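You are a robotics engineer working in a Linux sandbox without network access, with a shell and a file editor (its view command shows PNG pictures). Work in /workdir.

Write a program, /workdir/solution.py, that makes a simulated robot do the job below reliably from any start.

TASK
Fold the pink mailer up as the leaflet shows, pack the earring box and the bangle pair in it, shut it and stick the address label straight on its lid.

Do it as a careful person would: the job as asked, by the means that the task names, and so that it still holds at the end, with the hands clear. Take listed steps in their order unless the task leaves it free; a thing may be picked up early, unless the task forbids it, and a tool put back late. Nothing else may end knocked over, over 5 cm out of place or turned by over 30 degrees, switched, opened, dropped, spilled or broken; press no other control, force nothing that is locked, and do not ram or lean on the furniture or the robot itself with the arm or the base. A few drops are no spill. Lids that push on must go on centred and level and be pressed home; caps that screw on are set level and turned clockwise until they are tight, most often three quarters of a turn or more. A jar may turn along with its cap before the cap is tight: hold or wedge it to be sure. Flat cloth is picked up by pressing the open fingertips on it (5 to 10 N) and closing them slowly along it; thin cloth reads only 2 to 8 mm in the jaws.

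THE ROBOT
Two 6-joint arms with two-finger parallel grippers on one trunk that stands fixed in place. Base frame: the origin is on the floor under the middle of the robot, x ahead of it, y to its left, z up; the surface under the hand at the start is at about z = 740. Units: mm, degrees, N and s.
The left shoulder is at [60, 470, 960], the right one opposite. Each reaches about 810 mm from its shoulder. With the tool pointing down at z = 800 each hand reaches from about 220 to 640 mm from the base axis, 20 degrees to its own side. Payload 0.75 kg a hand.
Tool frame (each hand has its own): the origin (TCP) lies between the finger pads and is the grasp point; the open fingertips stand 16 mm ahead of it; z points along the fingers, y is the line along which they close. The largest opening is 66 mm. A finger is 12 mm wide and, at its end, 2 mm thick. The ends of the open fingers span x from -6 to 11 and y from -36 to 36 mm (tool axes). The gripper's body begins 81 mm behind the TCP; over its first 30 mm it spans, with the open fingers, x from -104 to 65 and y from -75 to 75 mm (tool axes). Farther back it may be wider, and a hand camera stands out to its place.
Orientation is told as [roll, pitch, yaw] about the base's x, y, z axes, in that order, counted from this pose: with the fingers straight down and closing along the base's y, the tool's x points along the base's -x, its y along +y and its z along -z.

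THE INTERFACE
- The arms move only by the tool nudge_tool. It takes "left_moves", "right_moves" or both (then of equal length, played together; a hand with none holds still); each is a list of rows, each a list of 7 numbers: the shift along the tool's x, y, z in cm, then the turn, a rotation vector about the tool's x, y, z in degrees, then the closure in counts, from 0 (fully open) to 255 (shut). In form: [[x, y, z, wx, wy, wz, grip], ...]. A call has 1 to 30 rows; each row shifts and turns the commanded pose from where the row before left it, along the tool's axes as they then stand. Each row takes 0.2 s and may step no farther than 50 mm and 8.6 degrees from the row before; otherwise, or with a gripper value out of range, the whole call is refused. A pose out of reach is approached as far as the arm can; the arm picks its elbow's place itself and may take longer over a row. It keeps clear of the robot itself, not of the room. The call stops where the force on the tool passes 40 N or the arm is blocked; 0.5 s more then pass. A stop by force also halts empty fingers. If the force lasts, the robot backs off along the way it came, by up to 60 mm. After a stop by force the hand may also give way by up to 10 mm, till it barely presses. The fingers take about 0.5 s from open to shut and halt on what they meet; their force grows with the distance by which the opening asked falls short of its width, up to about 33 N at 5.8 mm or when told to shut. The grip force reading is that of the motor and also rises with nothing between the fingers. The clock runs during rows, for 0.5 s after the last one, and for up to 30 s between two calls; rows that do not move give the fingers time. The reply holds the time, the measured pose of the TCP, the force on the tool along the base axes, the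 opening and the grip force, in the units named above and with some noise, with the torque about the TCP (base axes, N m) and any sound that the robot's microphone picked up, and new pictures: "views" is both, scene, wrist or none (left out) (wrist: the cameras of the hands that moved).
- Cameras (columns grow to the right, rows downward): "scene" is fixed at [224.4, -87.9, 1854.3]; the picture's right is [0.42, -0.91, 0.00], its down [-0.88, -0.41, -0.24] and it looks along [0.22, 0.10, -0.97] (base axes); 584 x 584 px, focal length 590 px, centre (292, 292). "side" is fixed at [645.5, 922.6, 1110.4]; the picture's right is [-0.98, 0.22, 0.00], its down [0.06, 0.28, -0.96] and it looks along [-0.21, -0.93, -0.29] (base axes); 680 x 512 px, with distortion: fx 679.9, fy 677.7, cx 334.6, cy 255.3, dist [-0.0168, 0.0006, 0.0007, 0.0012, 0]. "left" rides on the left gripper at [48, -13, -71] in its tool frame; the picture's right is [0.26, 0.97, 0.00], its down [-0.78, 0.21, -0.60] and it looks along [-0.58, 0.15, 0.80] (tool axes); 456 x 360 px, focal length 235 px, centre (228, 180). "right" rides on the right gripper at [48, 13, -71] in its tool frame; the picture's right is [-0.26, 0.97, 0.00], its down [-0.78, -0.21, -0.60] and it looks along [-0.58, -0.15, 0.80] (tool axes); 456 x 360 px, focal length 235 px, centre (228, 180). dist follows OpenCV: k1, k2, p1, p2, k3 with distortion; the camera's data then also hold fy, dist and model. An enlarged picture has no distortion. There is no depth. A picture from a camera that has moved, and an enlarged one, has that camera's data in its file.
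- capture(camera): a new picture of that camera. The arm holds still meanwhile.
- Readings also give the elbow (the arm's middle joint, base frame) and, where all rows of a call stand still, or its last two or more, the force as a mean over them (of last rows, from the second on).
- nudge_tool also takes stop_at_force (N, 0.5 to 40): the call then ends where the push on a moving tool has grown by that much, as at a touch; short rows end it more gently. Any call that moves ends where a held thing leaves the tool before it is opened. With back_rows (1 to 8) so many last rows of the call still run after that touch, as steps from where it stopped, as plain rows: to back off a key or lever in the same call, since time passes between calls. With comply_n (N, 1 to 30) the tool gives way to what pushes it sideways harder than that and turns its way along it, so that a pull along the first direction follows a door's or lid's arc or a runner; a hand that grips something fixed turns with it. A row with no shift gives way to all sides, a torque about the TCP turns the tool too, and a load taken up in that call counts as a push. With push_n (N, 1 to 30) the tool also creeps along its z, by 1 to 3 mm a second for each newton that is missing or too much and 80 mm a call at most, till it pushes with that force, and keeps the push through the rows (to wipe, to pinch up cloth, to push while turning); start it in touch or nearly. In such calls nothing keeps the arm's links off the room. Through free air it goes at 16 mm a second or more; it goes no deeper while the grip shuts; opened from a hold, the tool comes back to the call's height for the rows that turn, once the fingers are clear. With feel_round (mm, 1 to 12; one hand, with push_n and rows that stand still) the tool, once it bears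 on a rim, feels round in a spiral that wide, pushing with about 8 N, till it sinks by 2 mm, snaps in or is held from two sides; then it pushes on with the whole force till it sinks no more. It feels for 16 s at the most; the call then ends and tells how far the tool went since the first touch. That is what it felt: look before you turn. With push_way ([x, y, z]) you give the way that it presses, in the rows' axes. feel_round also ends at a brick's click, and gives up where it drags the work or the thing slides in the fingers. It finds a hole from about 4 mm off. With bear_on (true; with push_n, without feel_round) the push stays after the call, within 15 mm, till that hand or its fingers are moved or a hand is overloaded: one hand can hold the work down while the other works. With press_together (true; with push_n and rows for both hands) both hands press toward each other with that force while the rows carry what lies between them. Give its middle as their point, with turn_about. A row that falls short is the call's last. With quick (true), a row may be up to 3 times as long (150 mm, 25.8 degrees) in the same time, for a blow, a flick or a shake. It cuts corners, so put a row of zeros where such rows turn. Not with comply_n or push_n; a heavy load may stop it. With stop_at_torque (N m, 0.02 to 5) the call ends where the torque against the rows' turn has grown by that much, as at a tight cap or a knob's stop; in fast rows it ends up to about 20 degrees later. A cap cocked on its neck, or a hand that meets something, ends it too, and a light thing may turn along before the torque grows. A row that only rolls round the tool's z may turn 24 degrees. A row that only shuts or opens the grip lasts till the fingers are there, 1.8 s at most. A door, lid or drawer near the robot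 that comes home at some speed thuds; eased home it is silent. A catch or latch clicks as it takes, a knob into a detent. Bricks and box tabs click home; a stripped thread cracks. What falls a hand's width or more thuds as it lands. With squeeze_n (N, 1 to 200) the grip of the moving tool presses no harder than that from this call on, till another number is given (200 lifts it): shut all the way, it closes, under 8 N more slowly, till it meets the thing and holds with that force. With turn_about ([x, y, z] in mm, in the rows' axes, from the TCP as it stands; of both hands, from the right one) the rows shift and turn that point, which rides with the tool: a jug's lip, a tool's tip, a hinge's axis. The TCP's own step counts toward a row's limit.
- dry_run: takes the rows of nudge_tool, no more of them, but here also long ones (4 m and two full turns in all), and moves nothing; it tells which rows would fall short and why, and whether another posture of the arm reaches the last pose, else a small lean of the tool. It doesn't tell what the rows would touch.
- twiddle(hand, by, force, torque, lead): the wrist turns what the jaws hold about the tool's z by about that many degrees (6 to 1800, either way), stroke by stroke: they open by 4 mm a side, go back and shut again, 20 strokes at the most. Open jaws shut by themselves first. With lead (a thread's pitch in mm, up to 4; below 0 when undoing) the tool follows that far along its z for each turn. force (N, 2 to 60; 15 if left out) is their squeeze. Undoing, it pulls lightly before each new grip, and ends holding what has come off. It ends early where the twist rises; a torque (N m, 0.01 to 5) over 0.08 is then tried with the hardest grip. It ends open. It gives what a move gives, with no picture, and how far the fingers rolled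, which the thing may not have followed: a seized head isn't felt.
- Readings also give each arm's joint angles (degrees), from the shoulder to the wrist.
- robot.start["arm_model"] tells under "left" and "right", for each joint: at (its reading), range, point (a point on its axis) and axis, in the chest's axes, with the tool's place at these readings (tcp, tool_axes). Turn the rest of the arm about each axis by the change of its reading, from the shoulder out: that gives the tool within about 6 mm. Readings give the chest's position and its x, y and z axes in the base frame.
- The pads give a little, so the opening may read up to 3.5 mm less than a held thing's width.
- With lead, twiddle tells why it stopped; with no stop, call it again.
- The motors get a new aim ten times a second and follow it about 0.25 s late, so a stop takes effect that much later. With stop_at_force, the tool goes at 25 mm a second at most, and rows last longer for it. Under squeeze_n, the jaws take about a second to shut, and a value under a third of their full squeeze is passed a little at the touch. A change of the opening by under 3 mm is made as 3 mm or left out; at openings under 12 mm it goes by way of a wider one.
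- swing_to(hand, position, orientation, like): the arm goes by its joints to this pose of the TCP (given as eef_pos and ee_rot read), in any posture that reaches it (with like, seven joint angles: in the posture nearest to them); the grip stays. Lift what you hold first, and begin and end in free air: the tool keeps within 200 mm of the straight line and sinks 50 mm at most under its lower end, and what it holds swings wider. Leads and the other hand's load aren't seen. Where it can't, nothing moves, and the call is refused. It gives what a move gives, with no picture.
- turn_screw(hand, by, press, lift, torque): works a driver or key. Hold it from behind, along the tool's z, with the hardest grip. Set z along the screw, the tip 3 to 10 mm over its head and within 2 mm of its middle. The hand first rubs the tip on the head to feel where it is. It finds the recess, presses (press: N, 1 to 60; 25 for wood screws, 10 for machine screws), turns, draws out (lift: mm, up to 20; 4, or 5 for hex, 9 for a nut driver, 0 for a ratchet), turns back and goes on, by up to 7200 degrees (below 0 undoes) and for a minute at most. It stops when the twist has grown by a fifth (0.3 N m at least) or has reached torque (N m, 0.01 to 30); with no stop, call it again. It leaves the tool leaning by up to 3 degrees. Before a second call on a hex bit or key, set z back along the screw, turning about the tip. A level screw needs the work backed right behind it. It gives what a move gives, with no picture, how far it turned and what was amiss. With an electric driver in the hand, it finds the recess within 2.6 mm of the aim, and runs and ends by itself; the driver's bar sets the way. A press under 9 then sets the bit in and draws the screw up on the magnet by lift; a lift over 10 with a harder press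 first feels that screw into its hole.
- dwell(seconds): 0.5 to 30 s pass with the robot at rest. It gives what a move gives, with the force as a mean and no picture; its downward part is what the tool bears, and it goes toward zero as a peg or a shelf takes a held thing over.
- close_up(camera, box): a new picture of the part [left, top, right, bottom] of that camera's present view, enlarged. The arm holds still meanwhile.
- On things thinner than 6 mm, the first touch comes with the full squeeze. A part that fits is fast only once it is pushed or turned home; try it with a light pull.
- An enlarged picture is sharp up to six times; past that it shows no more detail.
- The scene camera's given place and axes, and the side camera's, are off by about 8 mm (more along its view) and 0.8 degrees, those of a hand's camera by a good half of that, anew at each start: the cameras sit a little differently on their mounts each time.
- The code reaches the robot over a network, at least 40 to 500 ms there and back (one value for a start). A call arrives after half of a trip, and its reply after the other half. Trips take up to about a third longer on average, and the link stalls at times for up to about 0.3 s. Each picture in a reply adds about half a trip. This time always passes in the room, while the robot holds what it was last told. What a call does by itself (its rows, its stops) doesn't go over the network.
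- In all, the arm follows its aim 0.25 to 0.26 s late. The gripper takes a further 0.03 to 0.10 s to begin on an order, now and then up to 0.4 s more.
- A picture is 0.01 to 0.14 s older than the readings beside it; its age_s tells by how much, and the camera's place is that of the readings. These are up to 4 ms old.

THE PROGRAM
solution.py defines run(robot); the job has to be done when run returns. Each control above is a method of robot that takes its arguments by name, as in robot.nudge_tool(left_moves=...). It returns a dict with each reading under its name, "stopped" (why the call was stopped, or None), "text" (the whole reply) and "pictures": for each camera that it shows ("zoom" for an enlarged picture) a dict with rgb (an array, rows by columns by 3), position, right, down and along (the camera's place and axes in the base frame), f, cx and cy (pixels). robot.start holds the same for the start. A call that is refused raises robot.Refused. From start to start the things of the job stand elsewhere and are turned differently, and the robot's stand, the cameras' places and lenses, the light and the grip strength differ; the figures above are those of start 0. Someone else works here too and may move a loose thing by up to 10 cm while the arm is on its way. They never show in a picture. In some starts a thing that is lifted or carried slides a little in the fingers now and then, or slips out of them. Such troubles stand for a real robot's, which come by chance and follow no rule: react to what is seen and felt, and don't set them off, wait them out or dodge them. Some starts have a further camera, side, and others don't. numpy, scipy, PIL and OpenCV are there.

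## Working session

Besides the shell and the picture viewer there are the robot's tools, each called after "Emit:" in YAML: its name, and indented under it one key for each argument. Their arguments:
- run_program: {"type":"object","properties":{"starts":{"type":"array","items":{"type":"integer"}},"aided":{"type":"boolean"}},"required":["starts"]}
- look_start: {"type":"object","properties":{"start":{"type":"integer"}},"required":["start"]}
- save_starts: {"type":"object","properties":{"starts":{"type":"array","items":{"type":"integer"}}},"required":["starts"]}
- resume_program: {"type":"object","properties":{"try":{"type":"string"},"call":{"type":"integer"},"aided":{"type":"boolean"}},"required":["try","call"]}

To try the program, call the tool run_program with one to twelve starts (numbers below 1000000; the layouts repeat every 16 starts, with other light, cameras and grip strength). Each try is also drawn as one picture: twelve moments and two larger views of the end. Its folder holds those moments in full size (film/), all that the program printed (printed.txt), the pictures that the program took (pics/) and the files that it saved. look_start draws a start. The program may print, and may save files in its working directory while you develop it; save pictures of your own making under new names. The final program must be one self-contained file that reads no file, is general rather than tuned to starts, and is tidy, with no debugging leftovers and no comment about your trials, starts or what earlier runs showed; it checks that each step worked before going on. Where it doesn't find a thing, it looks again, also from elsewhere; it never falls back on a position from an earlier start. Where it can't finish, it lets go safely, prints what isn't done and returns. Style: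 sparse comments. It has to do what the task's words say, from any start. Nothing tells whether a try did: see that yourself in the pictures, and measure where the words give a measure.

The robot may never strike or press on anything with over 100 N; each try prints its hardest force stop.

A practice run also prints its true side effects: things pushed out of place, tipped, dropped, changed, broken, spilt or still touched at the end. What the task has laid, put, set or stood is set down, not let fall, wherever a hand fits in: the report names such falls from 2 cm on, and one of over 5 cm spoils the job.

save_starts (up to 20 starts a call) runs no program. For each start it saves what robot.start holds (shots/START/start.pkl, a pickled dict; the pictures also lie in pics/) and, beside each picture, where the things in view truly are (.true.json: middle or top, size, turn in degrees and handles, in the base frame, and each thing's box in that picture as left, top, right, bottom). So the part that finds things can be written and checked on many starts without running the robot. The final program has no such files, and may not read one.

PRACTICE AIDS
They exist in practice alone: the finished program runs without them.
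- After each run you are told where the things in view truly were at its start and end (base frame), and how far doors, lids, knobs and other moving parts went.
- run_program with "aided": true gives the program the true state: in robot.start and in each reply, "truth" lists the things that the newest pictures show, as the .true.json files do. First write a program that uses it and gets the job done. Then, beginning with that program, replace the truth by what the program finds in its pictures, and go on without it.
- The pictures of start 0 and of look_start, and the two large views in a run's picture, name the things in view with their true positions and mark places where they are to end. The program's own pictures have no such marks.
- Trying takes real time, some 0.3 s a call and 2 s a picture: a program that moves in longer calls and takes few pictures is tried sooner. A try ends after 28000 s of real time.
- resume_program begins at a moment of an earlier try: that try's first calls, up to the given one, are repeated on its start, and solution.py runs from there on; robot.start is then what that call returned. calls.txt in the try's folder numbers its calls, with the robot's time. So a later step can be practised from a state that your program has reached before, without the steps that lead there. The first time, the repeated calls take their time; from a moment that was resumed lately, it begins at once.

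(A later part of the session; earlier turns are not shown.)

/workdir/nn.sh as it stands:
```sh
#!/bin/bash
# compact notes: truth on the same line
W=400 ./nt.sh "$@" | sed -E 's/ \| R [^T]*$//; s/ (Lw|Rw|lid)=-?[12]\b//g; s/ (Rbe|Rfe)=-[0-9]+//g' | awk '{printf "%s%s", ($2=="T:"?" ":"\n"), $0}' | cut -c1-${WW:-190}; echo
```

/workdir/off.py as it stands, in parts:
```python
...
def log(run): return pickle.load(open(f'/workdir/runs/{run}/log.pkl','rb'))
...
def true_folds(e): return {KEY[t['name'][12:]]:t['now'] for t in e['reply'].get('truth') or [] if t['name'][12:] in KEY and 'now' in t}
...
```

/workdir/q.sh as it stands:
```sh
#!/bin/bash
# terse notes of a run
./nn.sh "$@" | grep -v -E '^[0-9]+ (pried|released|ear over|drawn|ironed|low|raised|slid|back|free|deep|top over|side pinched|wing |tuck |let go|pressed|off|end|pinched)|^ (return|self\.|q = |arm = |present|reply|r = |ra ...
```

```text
truly, parts that move: pink mailer back wall turns from 90 (shut) to 0 (open) degrees: -0 at the start, -0 to 146.6 on the way, 91.1 at the end; pink mailer right back ear turns from 90 (shut) to 0 (open) degrees: 0 at the start, -28.1 to 163 on the way, 89.8 at the end; pink mailer lid turns from 90 (shut) to 0 (open) degrees: -0 at the start, -0.7 to 91.5 on the way, 91.5 at the end; pink mailer right lid wing turns from 90 (shut) to 0 (open) degrees: 0 at the start, -0.7 to 171.4 on the way, 92.4 at the end; pink mailer right outer wall turns from 90 (shut) to 0 (open) degrees: -0 at the start, -9.7 to 90.5 on the way, 89.6 at the end; pink mailer left back ear turns from 90 (shut) to 0 (open) degrees: 0 at the start, -40.4 to 163.9 on the way, 89.5 at the end; pink mailer left lid wing turns from 90 (shut) to 0 (open) degrees: 0 at the start, -11.5 to 171.4 on the way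, 92.3 at the end; pink mailer right wall top turns from 90 (shut) to 0 (open) degrees: -0 at the start, -10 to 99.5 on the way, 83.6 at the end

start 108: the program ran to its end; ended at 1108 s after 452 calls; force stops 0; side effects: none; picture: runs/064_start108/film.png
truly, at the start (base frame, mm): pink mailer middle [327.0, -100.0, 741.0], turned -82.0 degrees; earring box middle [389.0, 271.0, 760.0], turned 100.0 degrees; pink mailer inside top [331.0, -100.0, 743.0], turned -82.0 degrees; bangle pair middle [494.0, 279.0, 761.0], turned 94.0 degrees; address label middle [332.0, -434.0, 815.0], turned -100.0 degrees; pink mailer right outer wall middle [343.0, -214.0, 741.0], turned to -0.0 degrees (shut 90.0, open 0.0); pink mailer right back ear middle [422.0, -190.0, 741.0], turned to 0.0 degrees (shut 90.0, open 0.0); pink mailer right wall top middle [348.0, -248.0, 741.0], turned to -0.0 degrees (shut 90.0, open 0.0); pink mailer right inner wall middle [353.0, -282.0, 741.0], turned to -0.0 degrees (shut 90.0, open 0.0); pink mailer right front ear middle [261.0, -213.0, 741.0], turned to -0.0 degrees (shut 90.0, open 0.0); pink mailer back wall middle [409.0, -88.0, 741.0], turned to -0.0 degrees (shut 90.0, open 0.0); pink mailer right lid wing middle [503.0, -170.0, 741.0], turned to 0.0 degrees (shut 90.0, open 0.0); pink mailer front wall middle [245.0, -112.0, 741.0], turned to 0.0 degrees (shut 90.0, open 0.0); pink mailer lid middle [489.0, -76.0, 741.0], turned to -0.0 degrees (shut 90.0, open 0.0); pink mailer left inner wall middle [300.0, 82.0, 741.0], turned to -0.0 degrees (shut 90.0, open 0.0); pink mailer left wall top middle [305.0, 48.0, 741.0], turned to -0.0 degrees (shut 90.0, open 0.0)
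truly, at the end (base frame, mm): pink mailer middle [363.0, 31.0, 741.0], turned -89.0 degrees; earring box middle [372.0, -7.0, 752.0], turned 92.0 degrees; pink mailer inside top [367.0, 31.0, 743.0], turned -89.0 degrees; bangle pair middle [370.0, 64.0, 753.0], turned 20.0 degrees; address label middle [361.0, 8.0, 804.0], turned -89.0 degrees; order board middle [444.0, 275.0, 745.0], turned 95.0 degrees; pink mailer left wall top middle [363.0, 111.0, 805.0], turned to 85.7 degrees (shut 90.0, open 0.0); pink mailer left front ear middle [333.0, 111.0, 772.0], turned to 89.4 degrees (shut 90.0, open 0.0); pink mailer left outer wall middle [363.0, 114.0, 773.0], turned to 89.6 degrees (shut 90.0, open 0.0); pink mailer left inner wall middle [363.0, 107.0, 774.0], turned to 93.6 degrees (shut 90.0, open 0.0); pink mailer left lid wing middle [364.0, 101.0, 779.0], turned to 93.7 degrees (shut 90.0, open 0.0); pink mailer left back ear middle [391.0, 111.0, 771.0], turned to 89.5 degrees (shut 90.0, open 0.0); pink mailer lid middle [364.0, 31.0, 802.0], turned to 91.5 degrees (shut 90.0, open 0.0); pink mailer front wall middle [312.0, 30.0, 773.0], turned to 89.3 degrees (shut 90.0, open 0.0); pink mailer tuck flap middle [315.0, 30.0, 772.0], turned to 88.1 degrees (shut 90.0, open 0.0); pink mailer right wall top middle [364.0, -49.0, 805.0], turned to 84.1 degrees (shut 90.0, open 0.0)
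truly, parts that move: pink mailer right outer wall turns from 90 (shut) to 0 (open) degrees: -0 at the start, -4.6 to 90.3 on the way, 89.6 at the end; pink mailer right back ear turns from 90 (shut) to 0 (open) degrees: 0 at the start, -27.7 to 169.1 on the way, 89.5 at the end; pink mailer right wall top turns from 90 (shut) to 0 (open) degrees: -0 at the start, -12.5 to 98.9 on the way, 84.1 at the end; pink mailer right inner wall turns from 90 (shut) to 0 (open) degrees: -0 at the start, -9.8 to 99.9 on the way, 95.2 at the end; pink mailer right front ear turns from 90 (shut) to 0 (open) degrees: -0 at the start, -26.9 to 165.5 on the way, 89.5 at the end; pink mailer back wall turns from 90 (shut) to 0 (open) degrees: -0 at the start, -0 to 146.2 on the way, 91.1 at the end; pink mailer right lid wing turns from 90 (shut) to 0 (open) degrees: 0 at the start, -1.1 to 172 on the way, 93.9 at the end; pink mailer front wall turns from 90 (shut) to 0 (open) degrees: 0 at the start, -0.1 to 147.4 on the way, 89.3 at the end

start 110: the program ran to its end; ended at 1070 s after 455 calls; force stops 0; side effects: none; picture: runs/064_start110/film.png
truly, at the start (base frame, mm): pink mailer middle [236.0, -1.0, 741.0], turned -97.0 degrees; earring box middle [434.0, 373.0, 760.0], turned -133.0 degrees; pink mailer inside top [240.0, -1.0, 743.0], turned -97.0 degrees; bangle pair middle [365.0, 452.0, 761.0], turned -139.0 degrees; address label middle [398.0, -256.0, 815.0], turned -89.0 degrees; pink mailer back wall middle [319.0, -11.0, 741.0], turned to -0.0 degrees (shut 90.0, open 0.0); pink mailer lid middle [400.0, -21.0, 741.0], turned to -0.0 degrees (shut 90.0, open 0.0); pink mailer right back ear middle [305.0, -112.0, 741.0],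 turned to 0.0 degrees (shut 90.0, open 0.0); pink mailer right lid wing middle [388.0, -115.0, 741.0], turned to 0.0 degrees (shut 90.0, open 0.0); pink mailer tuck flap middle [477.0, -31.0, 741.0], turned to -0.0 degrees (shut 90.0, open 0.0); pink mailer right outer wall middle [222.0, -115.0, 741.0], turned to -0.0 degrees (shut 90.0, open 0.0); pink mailer left lid wing middle [411.0, 73.0, 741.0], turned to 0.0 degrees (shut 90.0, open 0.0); pink mailer left back ear middle [330.0, 91.0, 741.0], turned to 0.0 degrees (shut 90.0, open 0.0); pink mailer right wall top middle [218.0, -149.0, 741.0], turned to -0.0 degrees (shut 90.0, open 0.0); pink mailer right inner wall middle [214.0, -183.0, 741.0], turned to -0.0 degrees (shut 90.0, open 0.0); pink mailer left outer wall middle [251.0, 114.0, 741.0], turned to -0.0 degrees (shut 90.0, open 0.0)
truly, at the end (base frame, mm): pink mailer middle [357.0, 156.0, 741.0], turned -90.0 degrees; earring box middle [361.0, 118.0, 752.0], turned -178.0 degrees; pink mailer inside top [361.0, 156.0, 743.0], turned -90.0 degrees; bangle pair middle [363.0, 188.0, 753.0], turned -166.0 degrees; address label middle [362.0, 133.0, 804.0], turned -89.0 degrees; order board middle [398.0, 415.0, 745.0], turned -139.0 degrees; pink mailer left wall top middle [357.0, 236.0, 805.0], turned to 82.0 degrees (shut 90.0, open 0.0); pink mailer left outer wall middle [357.0, 240.0, 773.0], turned to 89.6 degrees (shut 90.0, open 0.0); pink mailer left front ear middle [328.0, 236.0, 772.0], turned to 89.5 degrees (shut 90.0, open 0.0); pink mailer left inner wall middle [357.0, 232.0, 775.0], turned to 97.3 degrees (shut 90.0, open 0.0); pink mailer left back ear middle [385.0, 236.0, 771.0], turned to 89.5 degrees (shut 90.0, open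 0.0); pink mailer left lid wing middle [359.0, 227.0, 779.0], turned to 93.2 degrees (shut 90.0, open 0.0); pink mailer right wall top middle [358.0, 76.0, 805.0], turned to 82.7 degrees (shut 90.0, open 0.0); pink mailer lid middle [358.0, 156.0, 802.0], turned to 91.5 degrees (shut 90.0, open 0.0); label feeder middle [446.0, -256.0, 777.0], turned -89.0 degrees; pink mailer front wall middle [305.0, 156.0, 773.0], turned to 89.3 degrees (shut 90.0, open 0.0)
truly, parts that move: pink mailer back wall turns from 90 (shut) to 0 (open) degrees: -0 at the start, -0.3 to 145 on the way, 91.1 at the end; pink mailer lid turns from 90 (shut) to 0 (open) degrees: -0 at the start, -1.3 to 91.5 on the way, 91.5 at the end; pink mailer right back ear turns from 90 (shut) to 0 (open) degrees: 0 at the start, -20 to 160.9 on the way, 89.5 at the end; pink mailer right lid wing turns from 90 (shut) to 0 (open) degrees: 0 at the start, 0 to 168.4 on the way, 93.4 at the end; pink mailer tuck flap turns from 90 (shut) to 0 (open) degrees: -0 at the start, -0.5 to 121.4 on the way, 88.1 at the end; pink mailer right outer wall turns from 90 (shut) to 0 (open) degrees: -0 at the start, -4.7 to 90.5 on the way, 89.6 at the end; pink mailer left lid wing turns from 90 (shut) to 0 (open) degrees: 0 at the start, -11.9 to 172 on the way, 93.2 at the end; pink mailer left back ear turns from 90 (shut) to 0 (open) degrees: 0 at the start, -40.5 to 162.3 on the way, 89.5 at the end

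start 112: the program ran to its end; ended at 1173 s after 521 calls; force stops 1, the hardest at 40 N; side effects: none; picture: runs/064_start112/film.png
truly, at the start (base frame, mm): pink mailer middle [354.0, 76.0, 741.0], turned -108.0 degrees; earring box middle [540.0, 393.0, 760.0], turned 6.0 degrees; pink mailer inside top [357.0, 74.0, 743.0], turned -108.0 degrees; bangle pair middle [540.0, 288.0, 761.0], turned 0.0 degrees; address label middle [378.0, -346.0, 815.0], turned -68.0 degrees; pink mailer right wall top middle [307.0, -67.0, 741.0], turned to -0.0 degrees (shut 90.0, open 0.0); pink mailer right inner wall middle [296.0, -99.0, 741.0], turned to -0.0 degrees (shut 90.0, open 0.0); pink mailer right outer wall middle [318.0, -34.0, 741.0], turned to -0.0 degrees (shut 90.0, open 0.0); pink mailer right front ear middle [244.0, 4.0, 741.0], turned to -0.0 degrees (shut 90.0, open 0.0); pink mailer left front ear middle [308.0, 198.0, 741.0], turned to -0.0 degrees (shut 90.0, open 0.0); pink mailer left wall top middle [400.0, 218.0, 741.0], turned to -0.0 degrees (shut 90.0, open 0.0); pink mailer left inner wall middle [411.0, 250.0, 741.0], turned to -0.0 degrees (shut 90.0, open 0.0); pink mailer left outer wall middle [389.0, 185.0, 741.0], turned to -0.0 degrees (shut 90.0, open 0.0); pink mailer right back ear middle [399.0, -47.0, 741.0], turned to 0.0 degrees (shut 90.0, open 0.0); pink mailer front wall middle [275.0, 101.0, 741.0], turned to 0.0 degrees (shut 90.0, open 0.0); pink mailer left back ear middle [463.0, 148.0, 741.0], turned to 0.0 degrees (shut 90.0, open 0.0)
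truly, at the end (base frame, mm): pink mailer middle [362.0, 111.0, 741.0], turned -90.0 degrees; earring box middle [372.0, 73.0, 752.0], turned -85.0 degrees; pink mailer inside top [366.0, 111.0, 743.0], turned -90.0 degrees; bangle pair middle [368.0, 143.0, 753.0], turned -56.0 degrees; address label middle [362.0, 89.0, 804.0], turned -88.0 degrees; order board middle [540.0, 338.0, 745.0], turned 0.0 degrees; pink mailer left wall top middle [361.0, 191.0, 805.0], turned to 85.0 degrees (shut 90.0, open 0.0); pink mailer left outer wall middle [361.0, 195.0, 773.0], turned to 89.6 degrees (shut 90.0, open 0.0); pink mailer left front ear middle [332.0, 191.0, 772.0], turned to 89.4 degrees (shut 90.0, open 0.0); pink mailer left inner wall middle [361.0, 187.0, 774.0], turned to 94.3 degrees (shut 90.0, open 0.0); pink mailer left lid wing middle [363.0, 182.0, 779.0], turned to 92.7 degrees (shut 90.0, open 0.0); pink mailer left back ear middle [389.0, 191.0, 771.0], turned to 89.5 degrees (shut 90.0, open 0.0); pink mailer lid middle [362.0, 111.0, 802.0], turned to 91.5 degrees (shut 90.0, open 0.0); pink mailer front wall middle [310.0, 111.0, 773.0], turned to 89.3 degrees (shut 90.0, open 0.0); pink mailer tuck flap middle [313.0, 111.0, 772.0], turned to 88.1 degrees (shut 90.0, open 0.0); pink mailer right wall top middle [362.0, 31.0, 805.0], turned to 82.4 degrees (shut 90.0, open 0.0)
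truly, parts that move: pink mailer right wall top turns from 90 (shut) to 0 (open) degrees: -0 at the start, -2 to 99.5 on the way, 82.4 at the end; pink mailer right inner wall turns from 90 (shut) to 0 (open) degrees: -0 at the start, -11.3 to 108.1 on the way, 96.9 at the end; pink mailer right outer wall turns from 90 (shut) to 0 (open) degrees: -0 at the start, -7.2 to 90.5 on the way, 89.6 at the end; pink mailer right front ear turns from 90 (shut) to 0 (open) degrees: -0 at the start, -26.6 to 165.5 on the way, 89.9 at the end; pink mailer left front ear turns from 90 (shut) to 0 (open) degrees: -0 at the start, -44.3 to 164.7 on the way, 89.4 at the end; pink mailer left wall top turns from 90 (shut) to 0 (open) degrees: -0 at the start, -12.6 to 98.6 on the way, 85 at the end; pink mailer left inner wall turns from 90 (shut) to 0 (open) degrees: -0 at the start, -13.5 to 99.7 on the way, 94.3 at the end; pink mailer left outer wall turns from 90 (shut) to 0 (open) degrees: -0 at the start, -0.1 to 90.6 on the way, 89.6 at the end

start 115: the program ran to its end; ended at 1016 s after 451 calls; force stops 0; side effects: none; picture: runs/064_start115/film.png
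truly, at the start (base frame, mm): pink mailer middle [362.0, 34.0, 741.0], turned -92.0 degrees; earring box middle [585.0, 383.0, 760.0], turned -49.0 degrees; pink mailer inside top [366.0, 34.0, 743.0], turned -92.0 degrees; bangle pair middle [499.0, 322.0, 761.0], turned -55.0 degrees; address label middle [447.0, -332.0, 815.0], turned -85.0 degrees; pink mailer right outer wall middle [358.0, -81.0, 741.0], turned to -0.0 degrees (shut 90.0, open 0.0); pink mailer right wall top middle [357.0, -116.0, 741.0], turned to -0.0 degrees (shut 90.0, open 0.0); pink mailer right front ear middle [277.0, -66.0, 741.0], turned to -0.0 degrees (shut 90.0, open 0.0); pink mailer right back ear middle [440.0, -72.0, 741.0], turned to 0.0 degrees (shut 90.0, open 0.0); pink mailer right inner wall middle [355.0, -150.0, 741.0], turned to -0.0 degrees (shut 90.0, open 0.0); pink mailer front wall middle [279.0, 37.0, 741.0], turned to 0.0 degrees (shut 90.0, open 0.0); pink mailer back wall middle [445.0, 31.0, 741.0], turned to -0.0 degrees (shut 90.0, open 0.0); order board middle [540.0, 351.0, 745.0], turned -55.0 degrees; pink mailer right lid wing middle [523.0, -67.0, 741.0], turned to 0.0 degrees (shut 90.0, open 0.0); pink mailer lid middle [526.0, 28.0, 741.0], turned to -0.0 degrees (shut 90.0, open 0.0); pink mailer left inner wall middle [369.0, 217.0, 741.0], turned to -0.0 degrees (shut 90.0, open 0.0)
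truly, at the end (base frame, mm): pink mailer middle [371.0, 92.0, 741.0], turned -92.0 degrees; earring box middle [379.0, 52.0, 752.0], turned -90.0 degrees; pink mailer inside top [375.0, 92.0, 743.0], turned -92.0 degrees; bangle pair middle [378.0, 123.0, 753.0], turned -70.0 degrees; address label middle [368.0, 70.0, 804.0], turned -91.0 degrees; order board middle [540.0, 351.0, 745.0], turned -55.0 degrees; pink mailer left wall top middle [373.0, 172.0, 805.0], turned to 81.9 degrees (shut 90.0, open 0.0); pink mailer left front ear middle [344.0, 173.0, 772.0], turned to 89.5 degrees (shut 90.0, open 0.0); pink mailer left outer wall middle [373.0, 175.0, 773.0], turned to 89.6 degrees (shut 90.0, open 0.0); pink mailer left inner wall middle [373.0, 168.0, 775.0], turned to 97.4 degrees (shut 90.0, open 0.0); pink mailer left lid wing middle [374.0, 163.0, 779.0], turned to 93.0 degrees (shut 90.0, open 0.0); pink mailer left back ear middle [402.0, 171.0, 771.0], turned to 89.5 degrees (shut 90.0, open 0.0); pink mailer lid middle [371.0, 92.0, 802.0], turned to 91.5 degrees (shut 90.0, open 0.0); pink mailer front wall middle [319.0, 94.0, 773.0], turned to 89.3 degrees (shut 90.0, open 0.0); pink mailer tuck flap middle [322.0, 94.0, 772.0], turned to 88.1 degrees (shut 90.0, open 0.0); pink mailer right wall top middle [368.0, 12.0, 805.0], turned to 82.5 degrees (shut 90.0, open 0.0)
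truly, parts that move: pink mailer right outer wall turns from 90 (shut) to 0 (open) degrees: -0 at the start, -12.1 to 89.8 on the way, 89.6 at the end; pink mailer right wall top turns from 90 (shut) to 0 (open) degrees: -0 at the start, -11.3 to 98.8 on the way, 82.5 at the end; pink mailer right front ear turns from 90 (shut) to 0 (open) degrees: -0 at the start, -36.7 to 165.1 on the way, 89.5 at the end; pink mailer right back ear turns from 90 (shut) to 0 (open) degrees: 0 at the start, -29.2 to 166.7 on the way, 89.5 at the end; pink mailer right inner wall turns from 90 (shut) to 0 (open) degrees: -0 at the start, -9.8 to 105.9 on the way, 96.7 at the end; pink mailer front wall turns from 90 (shut) to 0 (open) degrees: 0 at the start, -0.2 to 148.3 on the way, 89.3 at the end; pink mailer back wall turns from 90 (shut) to 0 (open) degrees: -0 at the start, -0 to 146.5 on the way, 91.1 at the end; pink mailer right lid wing turns from 90 (shut) to 0 (open) degrees: 0 at the start, 0 to 169.6 on the way, 91.3 at the end

start 121: the program ran to its end; ended at 1110 s after 479 calls; force stops 0; side effects: none; picture: runs/064_start121/film.png
truly, at the start (base frame, mm): pink mailer middle [270.0, 81.0, 741.0], turned -93.0 degrees; earring box middle [455.0, 411.0, 760.0], turned -32.0 degrees; pink mailer inside top [274.0, 81.0, 743.0], turned -93.0 degrees; bangle pair middle [390.0, 328.0, 761.0], turned -38.0 degrees; address label middle [372.0, -315.0, 815.0], turned -104.0 degrees; order board middle [421.0, 367.0, 745.0], turned -38.0 degrees; pink mailer right outer wall middle [263.0, -34.0, 741.0], turned to -0.0 degrees (shut 90.0, open 0.0); pink mailer right wall top middle [261.0, -69.0, 741.0], turned to -0.0 degrees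 (shut 90.0, open 0.0); pink mailer right back ear middle [345.0, -26.0, 741.0], turned to 0.0 degrees (shut 90.0, open 0.0); pink mailer right inner wall middle [259.0, -103.0, 741.0], turned to -0.0 degrees (shut 90.0, open 0.0); pink mailer left back ear middle [357.0, 178.0, 741.0], turned to 0.0 degrees (shut 90.0, open 0.0); pink mailer left inner wall middle [280.0, 264.0, 741.0], turned to -0.0 degrees (shut 90.0, open 0.0); pink mailer left lid wing middle [439.0, 166.0, 741.0], turned to 0.0 degrees (shut 90.0, open 0.0); pink mailer left wall top middle [278.0, 230.0, 741.0], turned to -0.0 degrees (shut 90.0, open 0.0); pink mailer right front ear middle [182.0, -17.0, 741.0], turned to -0.0 degrees (shut 90.0, open 0.0); pink mailer left outer wall middle [276.0, 196.0, 741.0], turned to -0.0 degrees (shut 90.0, open 0.0)
truly, at the end (base frame, mm): pink mailer middle [359.0, 92.0, 741.0], turned -90.0 degrees; earring box middle [369.0, 58.0, 752.0], turned -87.0 degrees; pink mailer inside top [363.0, 92.0, 743.0], turned -90.0 degrees; bangle pair middle [370.0, 128.0, 753.0], turned -54.0 degrees; address label middle [366.0, 70.0, 804.0], turned -90.0 degrees; order board middle [421.0, 367.0, 745.0], turned -38.0 degrees; pink mailer left wall top middle [359.0, 172.0, 805.0], turned to 84.8 degrees (shut 90.0, open 0.0); pink mailer left front ear middle [330.0, 172.0, 772.0], turned to 89.4 degrees (shut 90.0, open 0.0); pink mailer left outer wall middle [359.0, 175.0, 773.0], turned to 89.6 degrees (shut 90.0, open 0.0); pink mailer left inner wall middle [359.0, 168.0, 774.0], turned to 94.6 degrees (shut 90.0, open 0.0); pink mailer left lid wing middle [360.0, 162.0, 779.0], turned to 93.3 degrees (shut 90.0, open 0.0); pink mailer left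 back ear middle [387.0, 172.0, 771.0], turned to 89.5 degrees (shut 90.0, open 0.0); pink mailer lid middle [359.0, 92.0, 802.0], turned to 91.5 degrees (shut 90.0, open 0.0); pink mailer front wall middle [307.0, 92.0, 773.0], turned to 89.3 degrees (shut 90.0, open 0.0); pink mailer tuck flap middle [310.0, 92.0, 772.0], turned to 88.1 degrees (shut 90.0, open 0.0); pink mailer right wall top middle [359.0, 11.0, 804.0], turned to 93.8 degrees (shut 90.0, open 0.0)
truly, parts that move: pink mailer right outer wall turns from 90 (shut) to 0 (open) degrees: -0 at the start, -8.1 to 90.4 on the way, 89.6 at the end; pink mailer right wall top turns from 90 (shut) to 0 (open) degrees: -0 at the start, -6.5 to 98.2 on the way, 93.8 at the end; pink mailer right back ear turns from 90 (shut) to 0 (open) degrees: 0 at the start, -27.1 to 148.8 on the way, 89.5 at the end; pink mailer right inner wall turns from 90 (shut) to 0 (open) degrees: -0 at the start, -7 to 104.5 on the way, 85.6 at the end; pink mailer left back ear turns from 90 (shut) to 0 (open) degrees: 0 at the start, -38.5 to 162.9 on the way, 89.5 at the end; pink mailer left inner wall turns from 90 (shut) to 0 (open) degrees: -0 at the start, -12.9 to 100.2 on the way, 94.6 at the end; pink mailer left lid wing turns from 90 (shut) to 0 (open) degrees: 0 at the start, -9.2 to 168.5 on the way, 93.3 at the end; pink mailer left wall top turns from 90 (shut) to 0 (open) degrees: -0 at the start, -2.7 to 98.5 on the way, 84.8 at the end

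start 125: the program ran to its end; ended at 1046 s after 458 calls; force stops 0; side effects: none; picture: runs/064_start125/film.png
truly, at the start (base frame, mm): pink mailer middle [260.0, -5.0, 741.0], turned -116.0 degrees; earring box middle [439.0, 345.0, 760.0], turned -127.0 degrees; pink mailer inside top [264.0, -7.0, 743.0], turned -116.0 degrees; bangle pair middle [362.0, 417.0, 761.0], turned -133.0 degrees; address label middle [345.0, -315.0, 815.0], turned -96.0 degrees; order board middle [399.0, 383.0, 745.0], turned -133.0 degrees; pink mailer back wall middle [334.0, -42.0, 741.0], turned to -0.0 degrees (shut 90.0, open 0.0); pink mailer right back ear middle [287.0, -133.0, 741.0], turned to 0.0 degrees (shut 90.0, open 0.0); pink mailer right outer wall middle [209.0, -108.0, 741.0], turned to -0.0 degrees (shut 90.0, open 0.0); pink mailer front wall middle [186.0, 32.0, 741.0], turned to 0.0 degrees (shut 90.0, open 0.0); pink mailer left back ear middle [379.0, 50.0, 741.0], turned to 0.0 degrees (shut 90.0, open 0.0); pink mailer left inner wall middle [342.0, 160.0, 741.0], turned to -0.0 degrees (shut 90.0, open 0.0); pink mailer left outer wall middle [311.0, 98.0, 741.0], turned to -0.0 degrees (shut 90.0, open 0.0); pink mailer lid middle [407.0, -78.0, 741.0], turned to -0.0 degrees (shut 90.0, open 0.0); pink mailer right wall top middle [193.0, -139.0, 741.0], turned to -0.0 degrees (shut 90.0, open 0.0); pink mailer right lid wing middle [365.0, -163.0, 741.0], turned to 0.0 degrees (shut 90.0, open 0.0)
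truly, at the end (base frame, mm): pink mailer middle [359.0, 107.0, 741.0], turned -90.0 degrees; earring box middle [368.0, 69.0, 752.0], turned -175.0 degrees; pink mailer inside top [363.0, 107.0, 743.0], turned -90.0 degrees; bangle pair middle [364.0, 141.0, 753.0], turned -151.0 degrees; address label middle [359.0, 85.0, 804.0], turned -90.0 degrees; order board middle [398.0, 384.0, 745.0], turned -133.0 degrees; pink mailer left wall top middle [359.0, 187.0, 805.0], turned to 82.0 degrees (shut 90.0, open 0.0); pink mailer left outer wall middle [359.0, 191.0, 773.0], turned to 89.6 degrees (shut 90.0, open 0.0); pink mailer left front ear middle [330.0, 187.0, 772.0], turned to 89.5 degrees (shut 90.0, open 0.0); pink mailer left inner wall middle [359.0, 184.0, 775.0], turned to 97.3 degrees (shut 90.0, open 0.0); pink mailer left lid wing middle [361.0, 178.0, 779.0], turned to 92.4 degrees (shut 90.0, open 0.0); pink mailer left back ear middle [387.0, 188.0, 771.0], turned to 89.5 degrees (shut 90.0, open 0.0); pink mailer lid middle [360.0, 107.0, 802.0], turned to 91.5 degrees (shut 90.0, open 0.0); pink mailer right wall top middle [360.0, 27.0, 805.0], turned to 83.1 degrees (shut 90.0, open 0.0); pink mailer front wall middle [308.0, 107.0, 773.0], turned to 89.3 degrees (shut 90.0, open 0.0); pink mailer tuck flap middle [311.0, 107.0, 772.0], turned to 88.1 degrees (shut 90.0, open 0.0)
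truly, parts that move: pink mailer back wall turns from 90 (shut) to 0 (open) degrees: -0 at the start, -0 to 146.1 on the way, 91.1 at the end; pink mailer right back ear turns from 90 (shut) to 0 (open) degrees: 0 at the start, -24.6 to 166.6 on the way, 90 at the end; pink mailer right outer wall turns from 90 (shut) to 0 (open) degrees: -0 at the start, -5.1 to 90.6 on the way, 89.6 at the end; pink mailer front wall turns from 90 (shut) to 0 (open) degrees: 0 at the start, -0.1 to 147.5 on the way, 89.3 at the end; pink mailer left back ear turns from 90 (shut) to 0 (open) degrees: 0 at the start, -38.4 to 165.6 on the way, 89.5 at the end; pink mailer left inner wall turns from 90 (shut) to 0 (open) degrees: -0 at the start, -10.7 to 108.8 on the way, 97.3 at the end; pink mailer left outer wall turns from 90 (shut) to 0 (open) degrees: -0 at the start, -0.1 to 90.6 on the way, 89.6 at the end; pink mailer lid turns from 90 (shut) to 0 (open) degrees: -0 at the start, -1 to 91.5 on the way, 91.5 at the end

start 127: the program ran to its end; ended at 1130 s after 488 calls; force stops 0; side effects: none; picture: runs/064_start127/film.png
truly, at the start (base frame, mm): pink mailer middle [382.0, -135.0, 741.0], turned -109.0 degrees; earring box middle [479.0, 177.0, 760.0], turned -115.0 degrees; pink mailer inside top [386.0, -137.0, 743.0], turned -109.0 degrees; bangle pair middle [388.0, 230.0, 761.0], turned -121.0 degrees; address label middle [429.0, -462.0, 815.0], turned -114.0 degrees; pink mailer left front ear middle [338.0, -12.0, 741.0], turned to -0.0 degrees (shut 90.0, open 0.0); pink mailer left wall top middle [430.0, 7.0, 741.0], turned to -0.0 degrees (shut 90.0, open 0.0); pink mailer left inner wall middle [441.0, 39.0, 741.0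], turned to -0.0 degrees (shut 90.0, open 0.0); pink mailer left outer wall middle [419.0, -26.0, 741.0], turned to -0.0 degrees (shut 90.0, open 0.0); pink mailer front wall middle [304.0, -109.0, 741.0], turned to 0.0 degrees (shut 90.0, open 0.0); order board middle [431.0, 205.0, 745.0], turned -121.0 degrees; pink mailer left back ear middle [492.0, -64.0, 741.0], turned to 0.0 degrees (shut 90.0, open 0.0); pink mailer right outer wall middle [345.0, -244.0, 741.0], turned to -0.0 degrees (shut 90.0, open 0.0); pink mailer right wall top middle [334.0, -278.0, 741.0], turned to -0.0 degrees (shut 90.0, open 0.0); pink mailer right inner wall middle [324.0, -310.0, 741.0], turned to -0.0 degrees (shut 90.0, open 0.0); pink mailer right front ear middle [272.0, -207.0, 741.0], turned to -0.0 degrees (shut 90.0, open 0.0)
truly, at the end (base frame, mm): pink mailer middle [378.0, 20.0, 741.0], turned -89.0 degrees; earring box middle [387.0, -17.0, 752.0], turned -85.0 degrees; pink mailer inside top [382.0, 20.0, 743.0], turned -89.0 degrees; bangle pair middle [387.0, 53.0, 753.0], turned -120.0 degrees; address label middle [381.0, -5.0, 804.0], turned -89.0 degrees; order board middle [431.0, 205.0, 745.0], turned -121.0 degrees; pink mailer left wall top middle [376.0, 100.0, 805.0], turned to 82.3 degrees (shut 90.0, open 0.0); pink mailer left front ear middle [347.0, 99.0, 772.0], turned to 89.5 degrees (shut 90.0, open 0.0); pink mailer left outer wall middle [376.0, 103.0, 773.0], turned to 89.6 degrees (shut 90.0, open 0.0); pink mailer left inner wall middle [376.0, 96.0, 775.0], turned to 96.9 degrees (shut 90.0, open 0.0); pink mailer left lid wing middle [378.0, 91.0, 779.0], turned to 92.4 degrees (shut 90.0, open 0.0); pink mailer left back ear middle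 [404.0, 100.0, 771.0], turned to 89.5 degrees (shut 90.0, open 0.0); pink mailer right wall top middle [380.0, -61.0, 805.0], turned to 82.6 degrees (shut 90.0, open 0.0)
truly, parts that move: pink mailer left front ear turns from 90 (shut) to 0 (open) degrees: -0 at the start, -44.4 to 162.2 on the way, 89.5 at the end; pink mailer left wall top turns from 90 (shut) to 0 (open) degrees: -0 at the start, -10 to 98.1 on the way, 82.3 at the end; pink mailer left inner wall turns from 90 (shut) to 0 (open) degrees: -0 at the start, -11.7 to 108.5 on the way, 96.9 at the end; pink mailer left outer wall turns from 90 (shut) to 0 (open) degrees: -0 at the start, -0.1 to 90.5 on the way, 89.6 at the end; pink mailer front wall turns from 90 (shut) to 0 (open) degrees: 0 at the start, 0 to 148.1 on the way, 89.3 at the end; pink mailer left back ear turns from 90 (shut) to 0 (open) degrees: 0 at the start, -38.9 to 172 on the way, 89.5 at the end; pink mailer right outer wall turns from 90 (shut) to 0 (open) degrees: -0 at the start, -9.2 to 90.5 on the way, 89.6 at the end; pink mailer right wall top turns from 90 (shut) to 0 (open) degrees: -0 at the start, -9.8 to 99.6 on the way, 82.6 at the end

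start 132: the program ran to its end; ended at 1109 s after 450 calls; force stops 0; side effects: none; picture: runs/064_start132/film.png
truly, at the start (base frame, mm): pink mailer middle [250.0, -43.0, 741.0], turned -66.0 degrees; earring box middle [342.0, 339.0, 760.0], turned 7.0 degrees; pink mailer inside top [254.0, -41.0, 743.0], turned -66.0 degrees; bangle pair middle [344.0, 234.0, 761.0], turned 1.0 degrees; address label middle [310.0, -379.0, 815.0], turned -73.0 degrees; pink mailer left lid wing middle [361.0, 111.0, 741.0], turned to 0.0 degrees (shut 90.0, open 0.0); pink mailer left back ear middle [283.0, 84.0, 741.0], turned to 0.0 degrees (shut 90.0, open 0.0); order board middle [343.0, 284.0, 745.0], turned 1.0 degrees; pink mailer left wall top middle [189.0, 94.0, 741.0], turned to -0.0 degrees (shut 90.0, open 0.0); pink mailer left outer wall middle [203.0, 62.0, 741.0], turned to -0.0 degrees (shut 90.0, open 0.0); pink mailer left inner wall middle [175.0, 125.0, 741.0], turned to -0.0 degrees (shut 90.0, open 0.0); pink mailer lid middle [400.0, 24.0, 741.0], turned to -0.0 degrees (shut 90.0, open 0.0); pink mailer back wall middle [326.0, -9.0, 741.0], turned to -0.0 degrees (shut 90.0, open 0.0); pink mailer tuck flap middle [471.0, 56.0, 741.0], turned to -0.0 degrees (shut 90.0, open 0.0); pink mailer right outer wall middle [297.0, -148.0, 741.0], turned to -0.0 degrees (shut 90.0, open 0.0); pink mailer right wall top middle [312.0, -180.0, 741.0], turned to -0.0 degrees (shut 90.0, open 0.0)
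truly, at the end (base frame, mm): pink mailer middle [356.0, 74.0, 741.0], turned -88.0 degrees; earring box middle [367.0, 38.0, 752.0], turned -83.0 degrees; pink mailer inside top [360.0, 74.0, 743.0], turned -88.0 degrees; bangle pair middle [363.0, 106.0, 753.0], turned -23.0 degrees; address label middle [358.0, 50.0, 804.0], turned -88.0 degrees; order board middle [343.0, 284.0, 745.0], turned 1.0 degrees; pink mailer left wall top middle [353.0, 154.0, 805.0], turned to 84.7 degrees (shut 90.0, open 0.0); pink mailer left outer wall middle [353.0, 157.0, 773.0], turned to 89.6 degrees (shut 90.0, open 0.0); pink mailer left front ear middle [324.0, 153.0, 772.0], turned to 89.4 degrees (shut 90.0, open 0.0); pink mailer left inner wall middle [353.0, 150.0, 774.0], turned to 94.6 degrees (shut 90.0, open 0.0); pink mailer left lid wing middle [355.0, 145.0, 779.0], turned to 92.8 degrees (shut 90.0, open 0.0); pink mailer left back ear middle [381.0, 155.0, 771.0], turned to 89.5 degrees (shut 90.0, open 0.0); pink mailer right wall top middle [359.0, -6.0, 805.0], turned to 83.8 degrees (shut 90.0, open 0.0); pink mailer lid middle [357.0, 74.0, 802.0], turned to 91.5 degrees (shut 90.0, open 0.0); pink mailer front wall middle [304.0, 72.0, 773.0], turned to 89.3 degrees (shut 90.0, open 0.0); pink mailer tuck flap middle [307.0, 72.0, 772.0], turned to 88.1 degrees (shut 90.0, open 0.0)
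truly, parts that move: pink mailer left lid wing turns from 90 (shut) to 0 (open) degrees: 0 at the start, -6.1 to 168.2 on the way, 92.8 at the end; pink mailer left back ear turns from 90 (shut) to 0 (open) degrees: 0 at the start, -37.4 to 165.6 on the way, 89.5 at the end; pink mailer left wall top turns from 90 (shut) to 0 (open) degrees: -0 at the start, -1.2 to 97.9 on the way, 84.7 at the end; pink mailer left outer wall turns from 90 (shut) to 0 (open) degrees: -0 at the start, -0.1 to 89.7 on the way, 89.6 at the end; pink mailer left inner wall turns from 90 (shut) to 0 (open) degrees: -0 at the start, -13.7 to 101.7 on the way, 94.6 at the end; pink mailer lid turns from 90 (shut) to 0 (open) degrees: -0 at the start, -2.2 to 91.5 on the way, 91.5 at the end; pink mailer back wall turns from 90 (shut) to 0 (open) degrees: -0 at the start, -0 to 146.1 on the way, 91.1 at the end; pink mailer tuck flap turns from 90 (shut) to 0 (open) degrees: -0 at the start, -0 to 118.2 on the way, 88.1 at the end

start 139: the program ran to its end; ended at 1070 s after 468 calls; force stops 0; side effects: none; picture: runs/064_start139/film.png
truly, at the start (base frame, mm): pink mailer middle [358.0, 52.0, 741.0], turned -80.0 degrees; earring box middle [325.0, 413.0, 760.0], turned 73.0 degrees; pink mailer inside top [362.0, 52.0, 743.0], turned -80.0 degrees; bangle pair middle [422.0, 372.0, 761.0], turned 67.0 degrees; address label middle [362.0, -293.0, 815.0], turned -72.0 degrees; pink mailer front wall middle [276.0, 37.0, 741.0], turned to 0.0 degrees (shut 90.0, open 0.0); pink mailer right front ear middle [296.0, -64.0, 741.0], turned to -0.0 degrees (shut 90.0, open 0.0); pink mailer left inner wall middle [325.0, 232.0, 741.0], turned to -0.0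 degrees (shut 90.0, open 0.0); pink mailer right outer wall middle [378.0, -61.0, 741.0], turned to -0.0 degrees (shut 90.0, open 0.0); pink mailer left wall top middle [331.0, 199.0, 741.0], turned to -0.0 degrees (shut 90.0, open 0.0); pink mailer left outer wall middle [337.0, 165.0, 741.0], turned to -0.0 degrees (shut 90.0, open 0.0); pink mailer right wall top middle [385.0, -96.0, 741.0], turned to -0.0 degrees (shut 90.0, open 0.0); pink mailer left front ear middle [259.0, 138.0, 741.0], turned to -0.0 degrees (shut 90.0, open 0.0); pink mailer left back ear middle [420.0, 167.0, 741.0], turned to 0.0 degrees (shut 90.0, open 0.0); pink mailer right inner wall middle [391.0, -129.0, 741.0], turned to -0.0 degrees (shut 90.0, open 0.0); pink mailer back wall middle [440.0, 67.0, 741.0], turned to -0.0 degrees (shut 90.0, open 0.0)
truly, at the end (base frame, mm): pink mailer middle [363.0, 152.0, 741.0], turned -90.0 degrees; earring box middle [374.0, 111.0, 752.0], turned 2.0 degrees; pink mailer inside top [367.0, 152.0, 743.0], turned -90.0 degrees; bangle pair middle [369.0, 184.0, 753.0], turned 35.0 degrees; address label middle [365.0, 128.0, 804.0], turned -89.0 degrees; order board middle [376.0, 391.0, 745.0], turned 67.0 degrees; pink mailer left wall top middle [363.0, 232.0, 805.0], turned to 82.1 degrees (shut 90.0, open 0.0); pink mailer left outer wall middle [363.0, 235.0, 773.0], turned to 89.6 degrees (shut 90.0, open 0.0); pink mailer left front ear middle [334.0, 232.0, 772.0], turned to 89.5 degrees (shut 90.0, open 0.0); pink mailer left inner wall middle [363.0, 228.0, 775.0], turned to 97.2 degrees (shut 90.0, open 0.0); pink mailer left lid wing middle [365.0, 223.0, 779.0], turned to 91.6 degrees (shut 90.0, open 0.0); pink mailer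 left back ear middle [391.0, 232.0, 771.0], turned to 89.5 degrees (shut 90.0, open 0.0); pink mailer right wall top middle [364.0, 71.0, 805.0], turned to 83.8 degrees (shut 90.0, open 0.0); pink mailer lid middle [364.0, 152.0, 802.0], turned to 91.5 degrees (shut 90.0, open 0.0); pink mailer front wall middle [312.0, 151.0, 773.0], turned to 89.2 degrees (shut 90.0, open 0.0); pink mailer tuck flap middle [315.0, 151.0, 772.0], turned to 88.1 degrees (shut 90.0, open 0.0)
truly, parts that move: pink mailer front wall turns from 90 (shut) to 0 (open) degrees: 0 at the start, 0 to 148 on the way, 89.2 at the end; pink mailer right front ear turns from 90 (shut) to 0 (open) degrees: -0 at the start, -35.3 to 164.8 on the way, 89.7 at the end; pink mailer left inner wall turns from 90 (shut) to 0 (open) degrees: -0 at the start, -10.9 to 108.9 on the way, 97.2 at the end; pink mailer right outer wall turns from 90 (shut) to 0 (open) degrees: -0 at the start, -4.9 to 90.5 on the way, 89.6 at the end; pink mailer left wall top turns from 90 (shut) to 0 (open) degrees: -0 at the start, -7.9 to 98.3 on the way, 82.1 at the end; pink mailer left outer wall turns from 90 (shut) to 0 (open) degrees: -0 at the start, -0 to 90.6 on the way, 89.6 at the end; pink mailer right wall top turns from 90 (shut) to 0 (open) degrees: -0 at the start, -6.2 to 98.6 on the way, 83.8 at the end; pink mailer left front ear turns from 90 (shut) to 0 (open) degrees: -0 at the start, -42.7 to 166.7 on the way, 89.5 at the end
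```

```bash
cd /workdir; for r in runs/064_*; do r=${r#runs/}; echo "=== $r $(grep -c squeezed runs/$r/notes.txt) $(grep -E 'close address' runs/$r/notes.txt | tail -1 | cut -c1-60)"; ./q.sh $r | grep -E -A1 "TROUBLE|TIGHT" | grep -v '^--' | grep -E "TROUBLE|TIGHT|Trouble" | cut -c1-150 | head -6; done; grep -E "squeezed|click" runs/064_start121/notes.txt | cut -c1-150; python3 - <<'E'
from off import *
for run in ('064_start121','064_start125','064_start112','064_start108'):
    print(run,[(e['n'],round(f.get(('top',-1),0)),round(f.get(('top',1),0))) for e in log(run) if e.get('cams') and (f:=true_folds(e)) and (f.get(('top',-1),0)>70 or f.get(('top',1),0)>70)][::3])
E
```

```text
=== 064_start101 4 467 close address label [0.5 2.2 0. ] 1.1 s=1.00
422  TIGHT {'plate right': 8}
440  TIGHT {'hands': 20}
441  TIGHT {'hands': 18}
442  TIGHT {'hands': 19}
=== 064_start103 2 471 close address label [1.1 0.8 0. ] -1.4 s=1.00
=== 064_start108 2 452 close address label [1.5 -2.8 0. ] 0.8 s=1.00
408  TIGHT {'plate right': 8}
409  TIGHT {'plate right': 6}
426  TIGHT {'hands': 20}
=== 064_start110 2 455 close address label [1.4 4.7 0. ] 0.8 s=1.00
=== 064_start112 2 521 close address label [1.2 -0.2 0. ] 1.2 s=1.00
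129 TROUBLE ay}, step=step, **options)
<run_path>.Trouble: the arm was stopped: stopped in row 5 (left hand): the force on the tool passed its limit at 40 N (the readings are from after the
=== 064_start115 3 451 close address label [1.6 -2.8 0. ] 0.6 s=1.00
=== 064_start121 2 479 close address label [0.6 6.6 0. ] -0.3 s=1.00
416 TROUBLE Traceback (most recent call last):
<run_path>.Trouble: the label stays on its feeder
=== 064_start125 3 458 close address label [-1.8 -0.5 0. ] -0.9 s=1.00
=== 064_start127 2 488 close address label [2.5 2. 0. ] 0.0 s=1.00
462  TIGHT {'hands': 19}
463  TIGHT {'hands': 20}
=== 064_start132 2 450 close address label [2.8 0.7 0. ] -0.3 s=1.00
424  TIGHT {'hands': 18}
425  TIGHT {'hands': 19}
=== 064_start139 3 468 close address label [0.8 0.6 0. ] 0.8 s=1.00
=== 064_start22 2 444 close address label [1.5 2.8 0. ] 1.3 s=1.00
418  TIGHT {'hands': 19}
419  TIGHT {'hands': 20}
191  SOUND ['heard: click']
194 squeezed L [-78.7 -20.9 4.8] miss [2.8 -0.8 2.6] w 9.6 F [2 0 3] | R [33.7 -47.5 46.3] miss [-8.5 3. 14.3] w 1.9 F [-1 1 13] 
262  SOUND ['heard: click']
262 squeezed L [-33.7 -52.4 45.7] miss [7.8 3.8 11.6] w 2.4 F [2 1 14] | R [75.6 -20.1 9.7] miss [-6. -0. 7.8] w 9.6 F [-2 -1 7] ['heard: click']
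064_start121 [(210, 83, 0), (267, 84, 0), (294, 84, 80), (316, 84, 80), (338, 84, 0), (360, 0, 95), (393, 0, 94), (398, 85, 0), (423, 85, 94), (440, 85, 94), (448, 0, 94), (478, 85, 94)]
064_start125 [(207, 81, 0), (237, 81, 0), (292, 81, 81), (305, 81, 0), (336, 81, 82), (357, 81, 82), (380, 82, 82), (402, 0, 83), (420, 82, 83), (427, 82, 83), (457, 82, 83)]
064_start112 [(264, 84, 0), (319, 84, 0), (340, 84, 80), (365, 84, 80), (387, 84, 80), (412, 84, 0), (434, 0, 81), (466, 0, 82), (471, 85, 0), (485, 85, 82), (502, 85, 0), (521, 85, 82)]
064_start108 [(217, 85, 0), (268, 85, 0), (293, 85, 83), (315, 85, 83), (336, 85, 0), (361, 0, 84), (394, 86, 84), (399, 86, 0), (414, 86, 84), (433, 86, 0), (452, 86, 84)]
```

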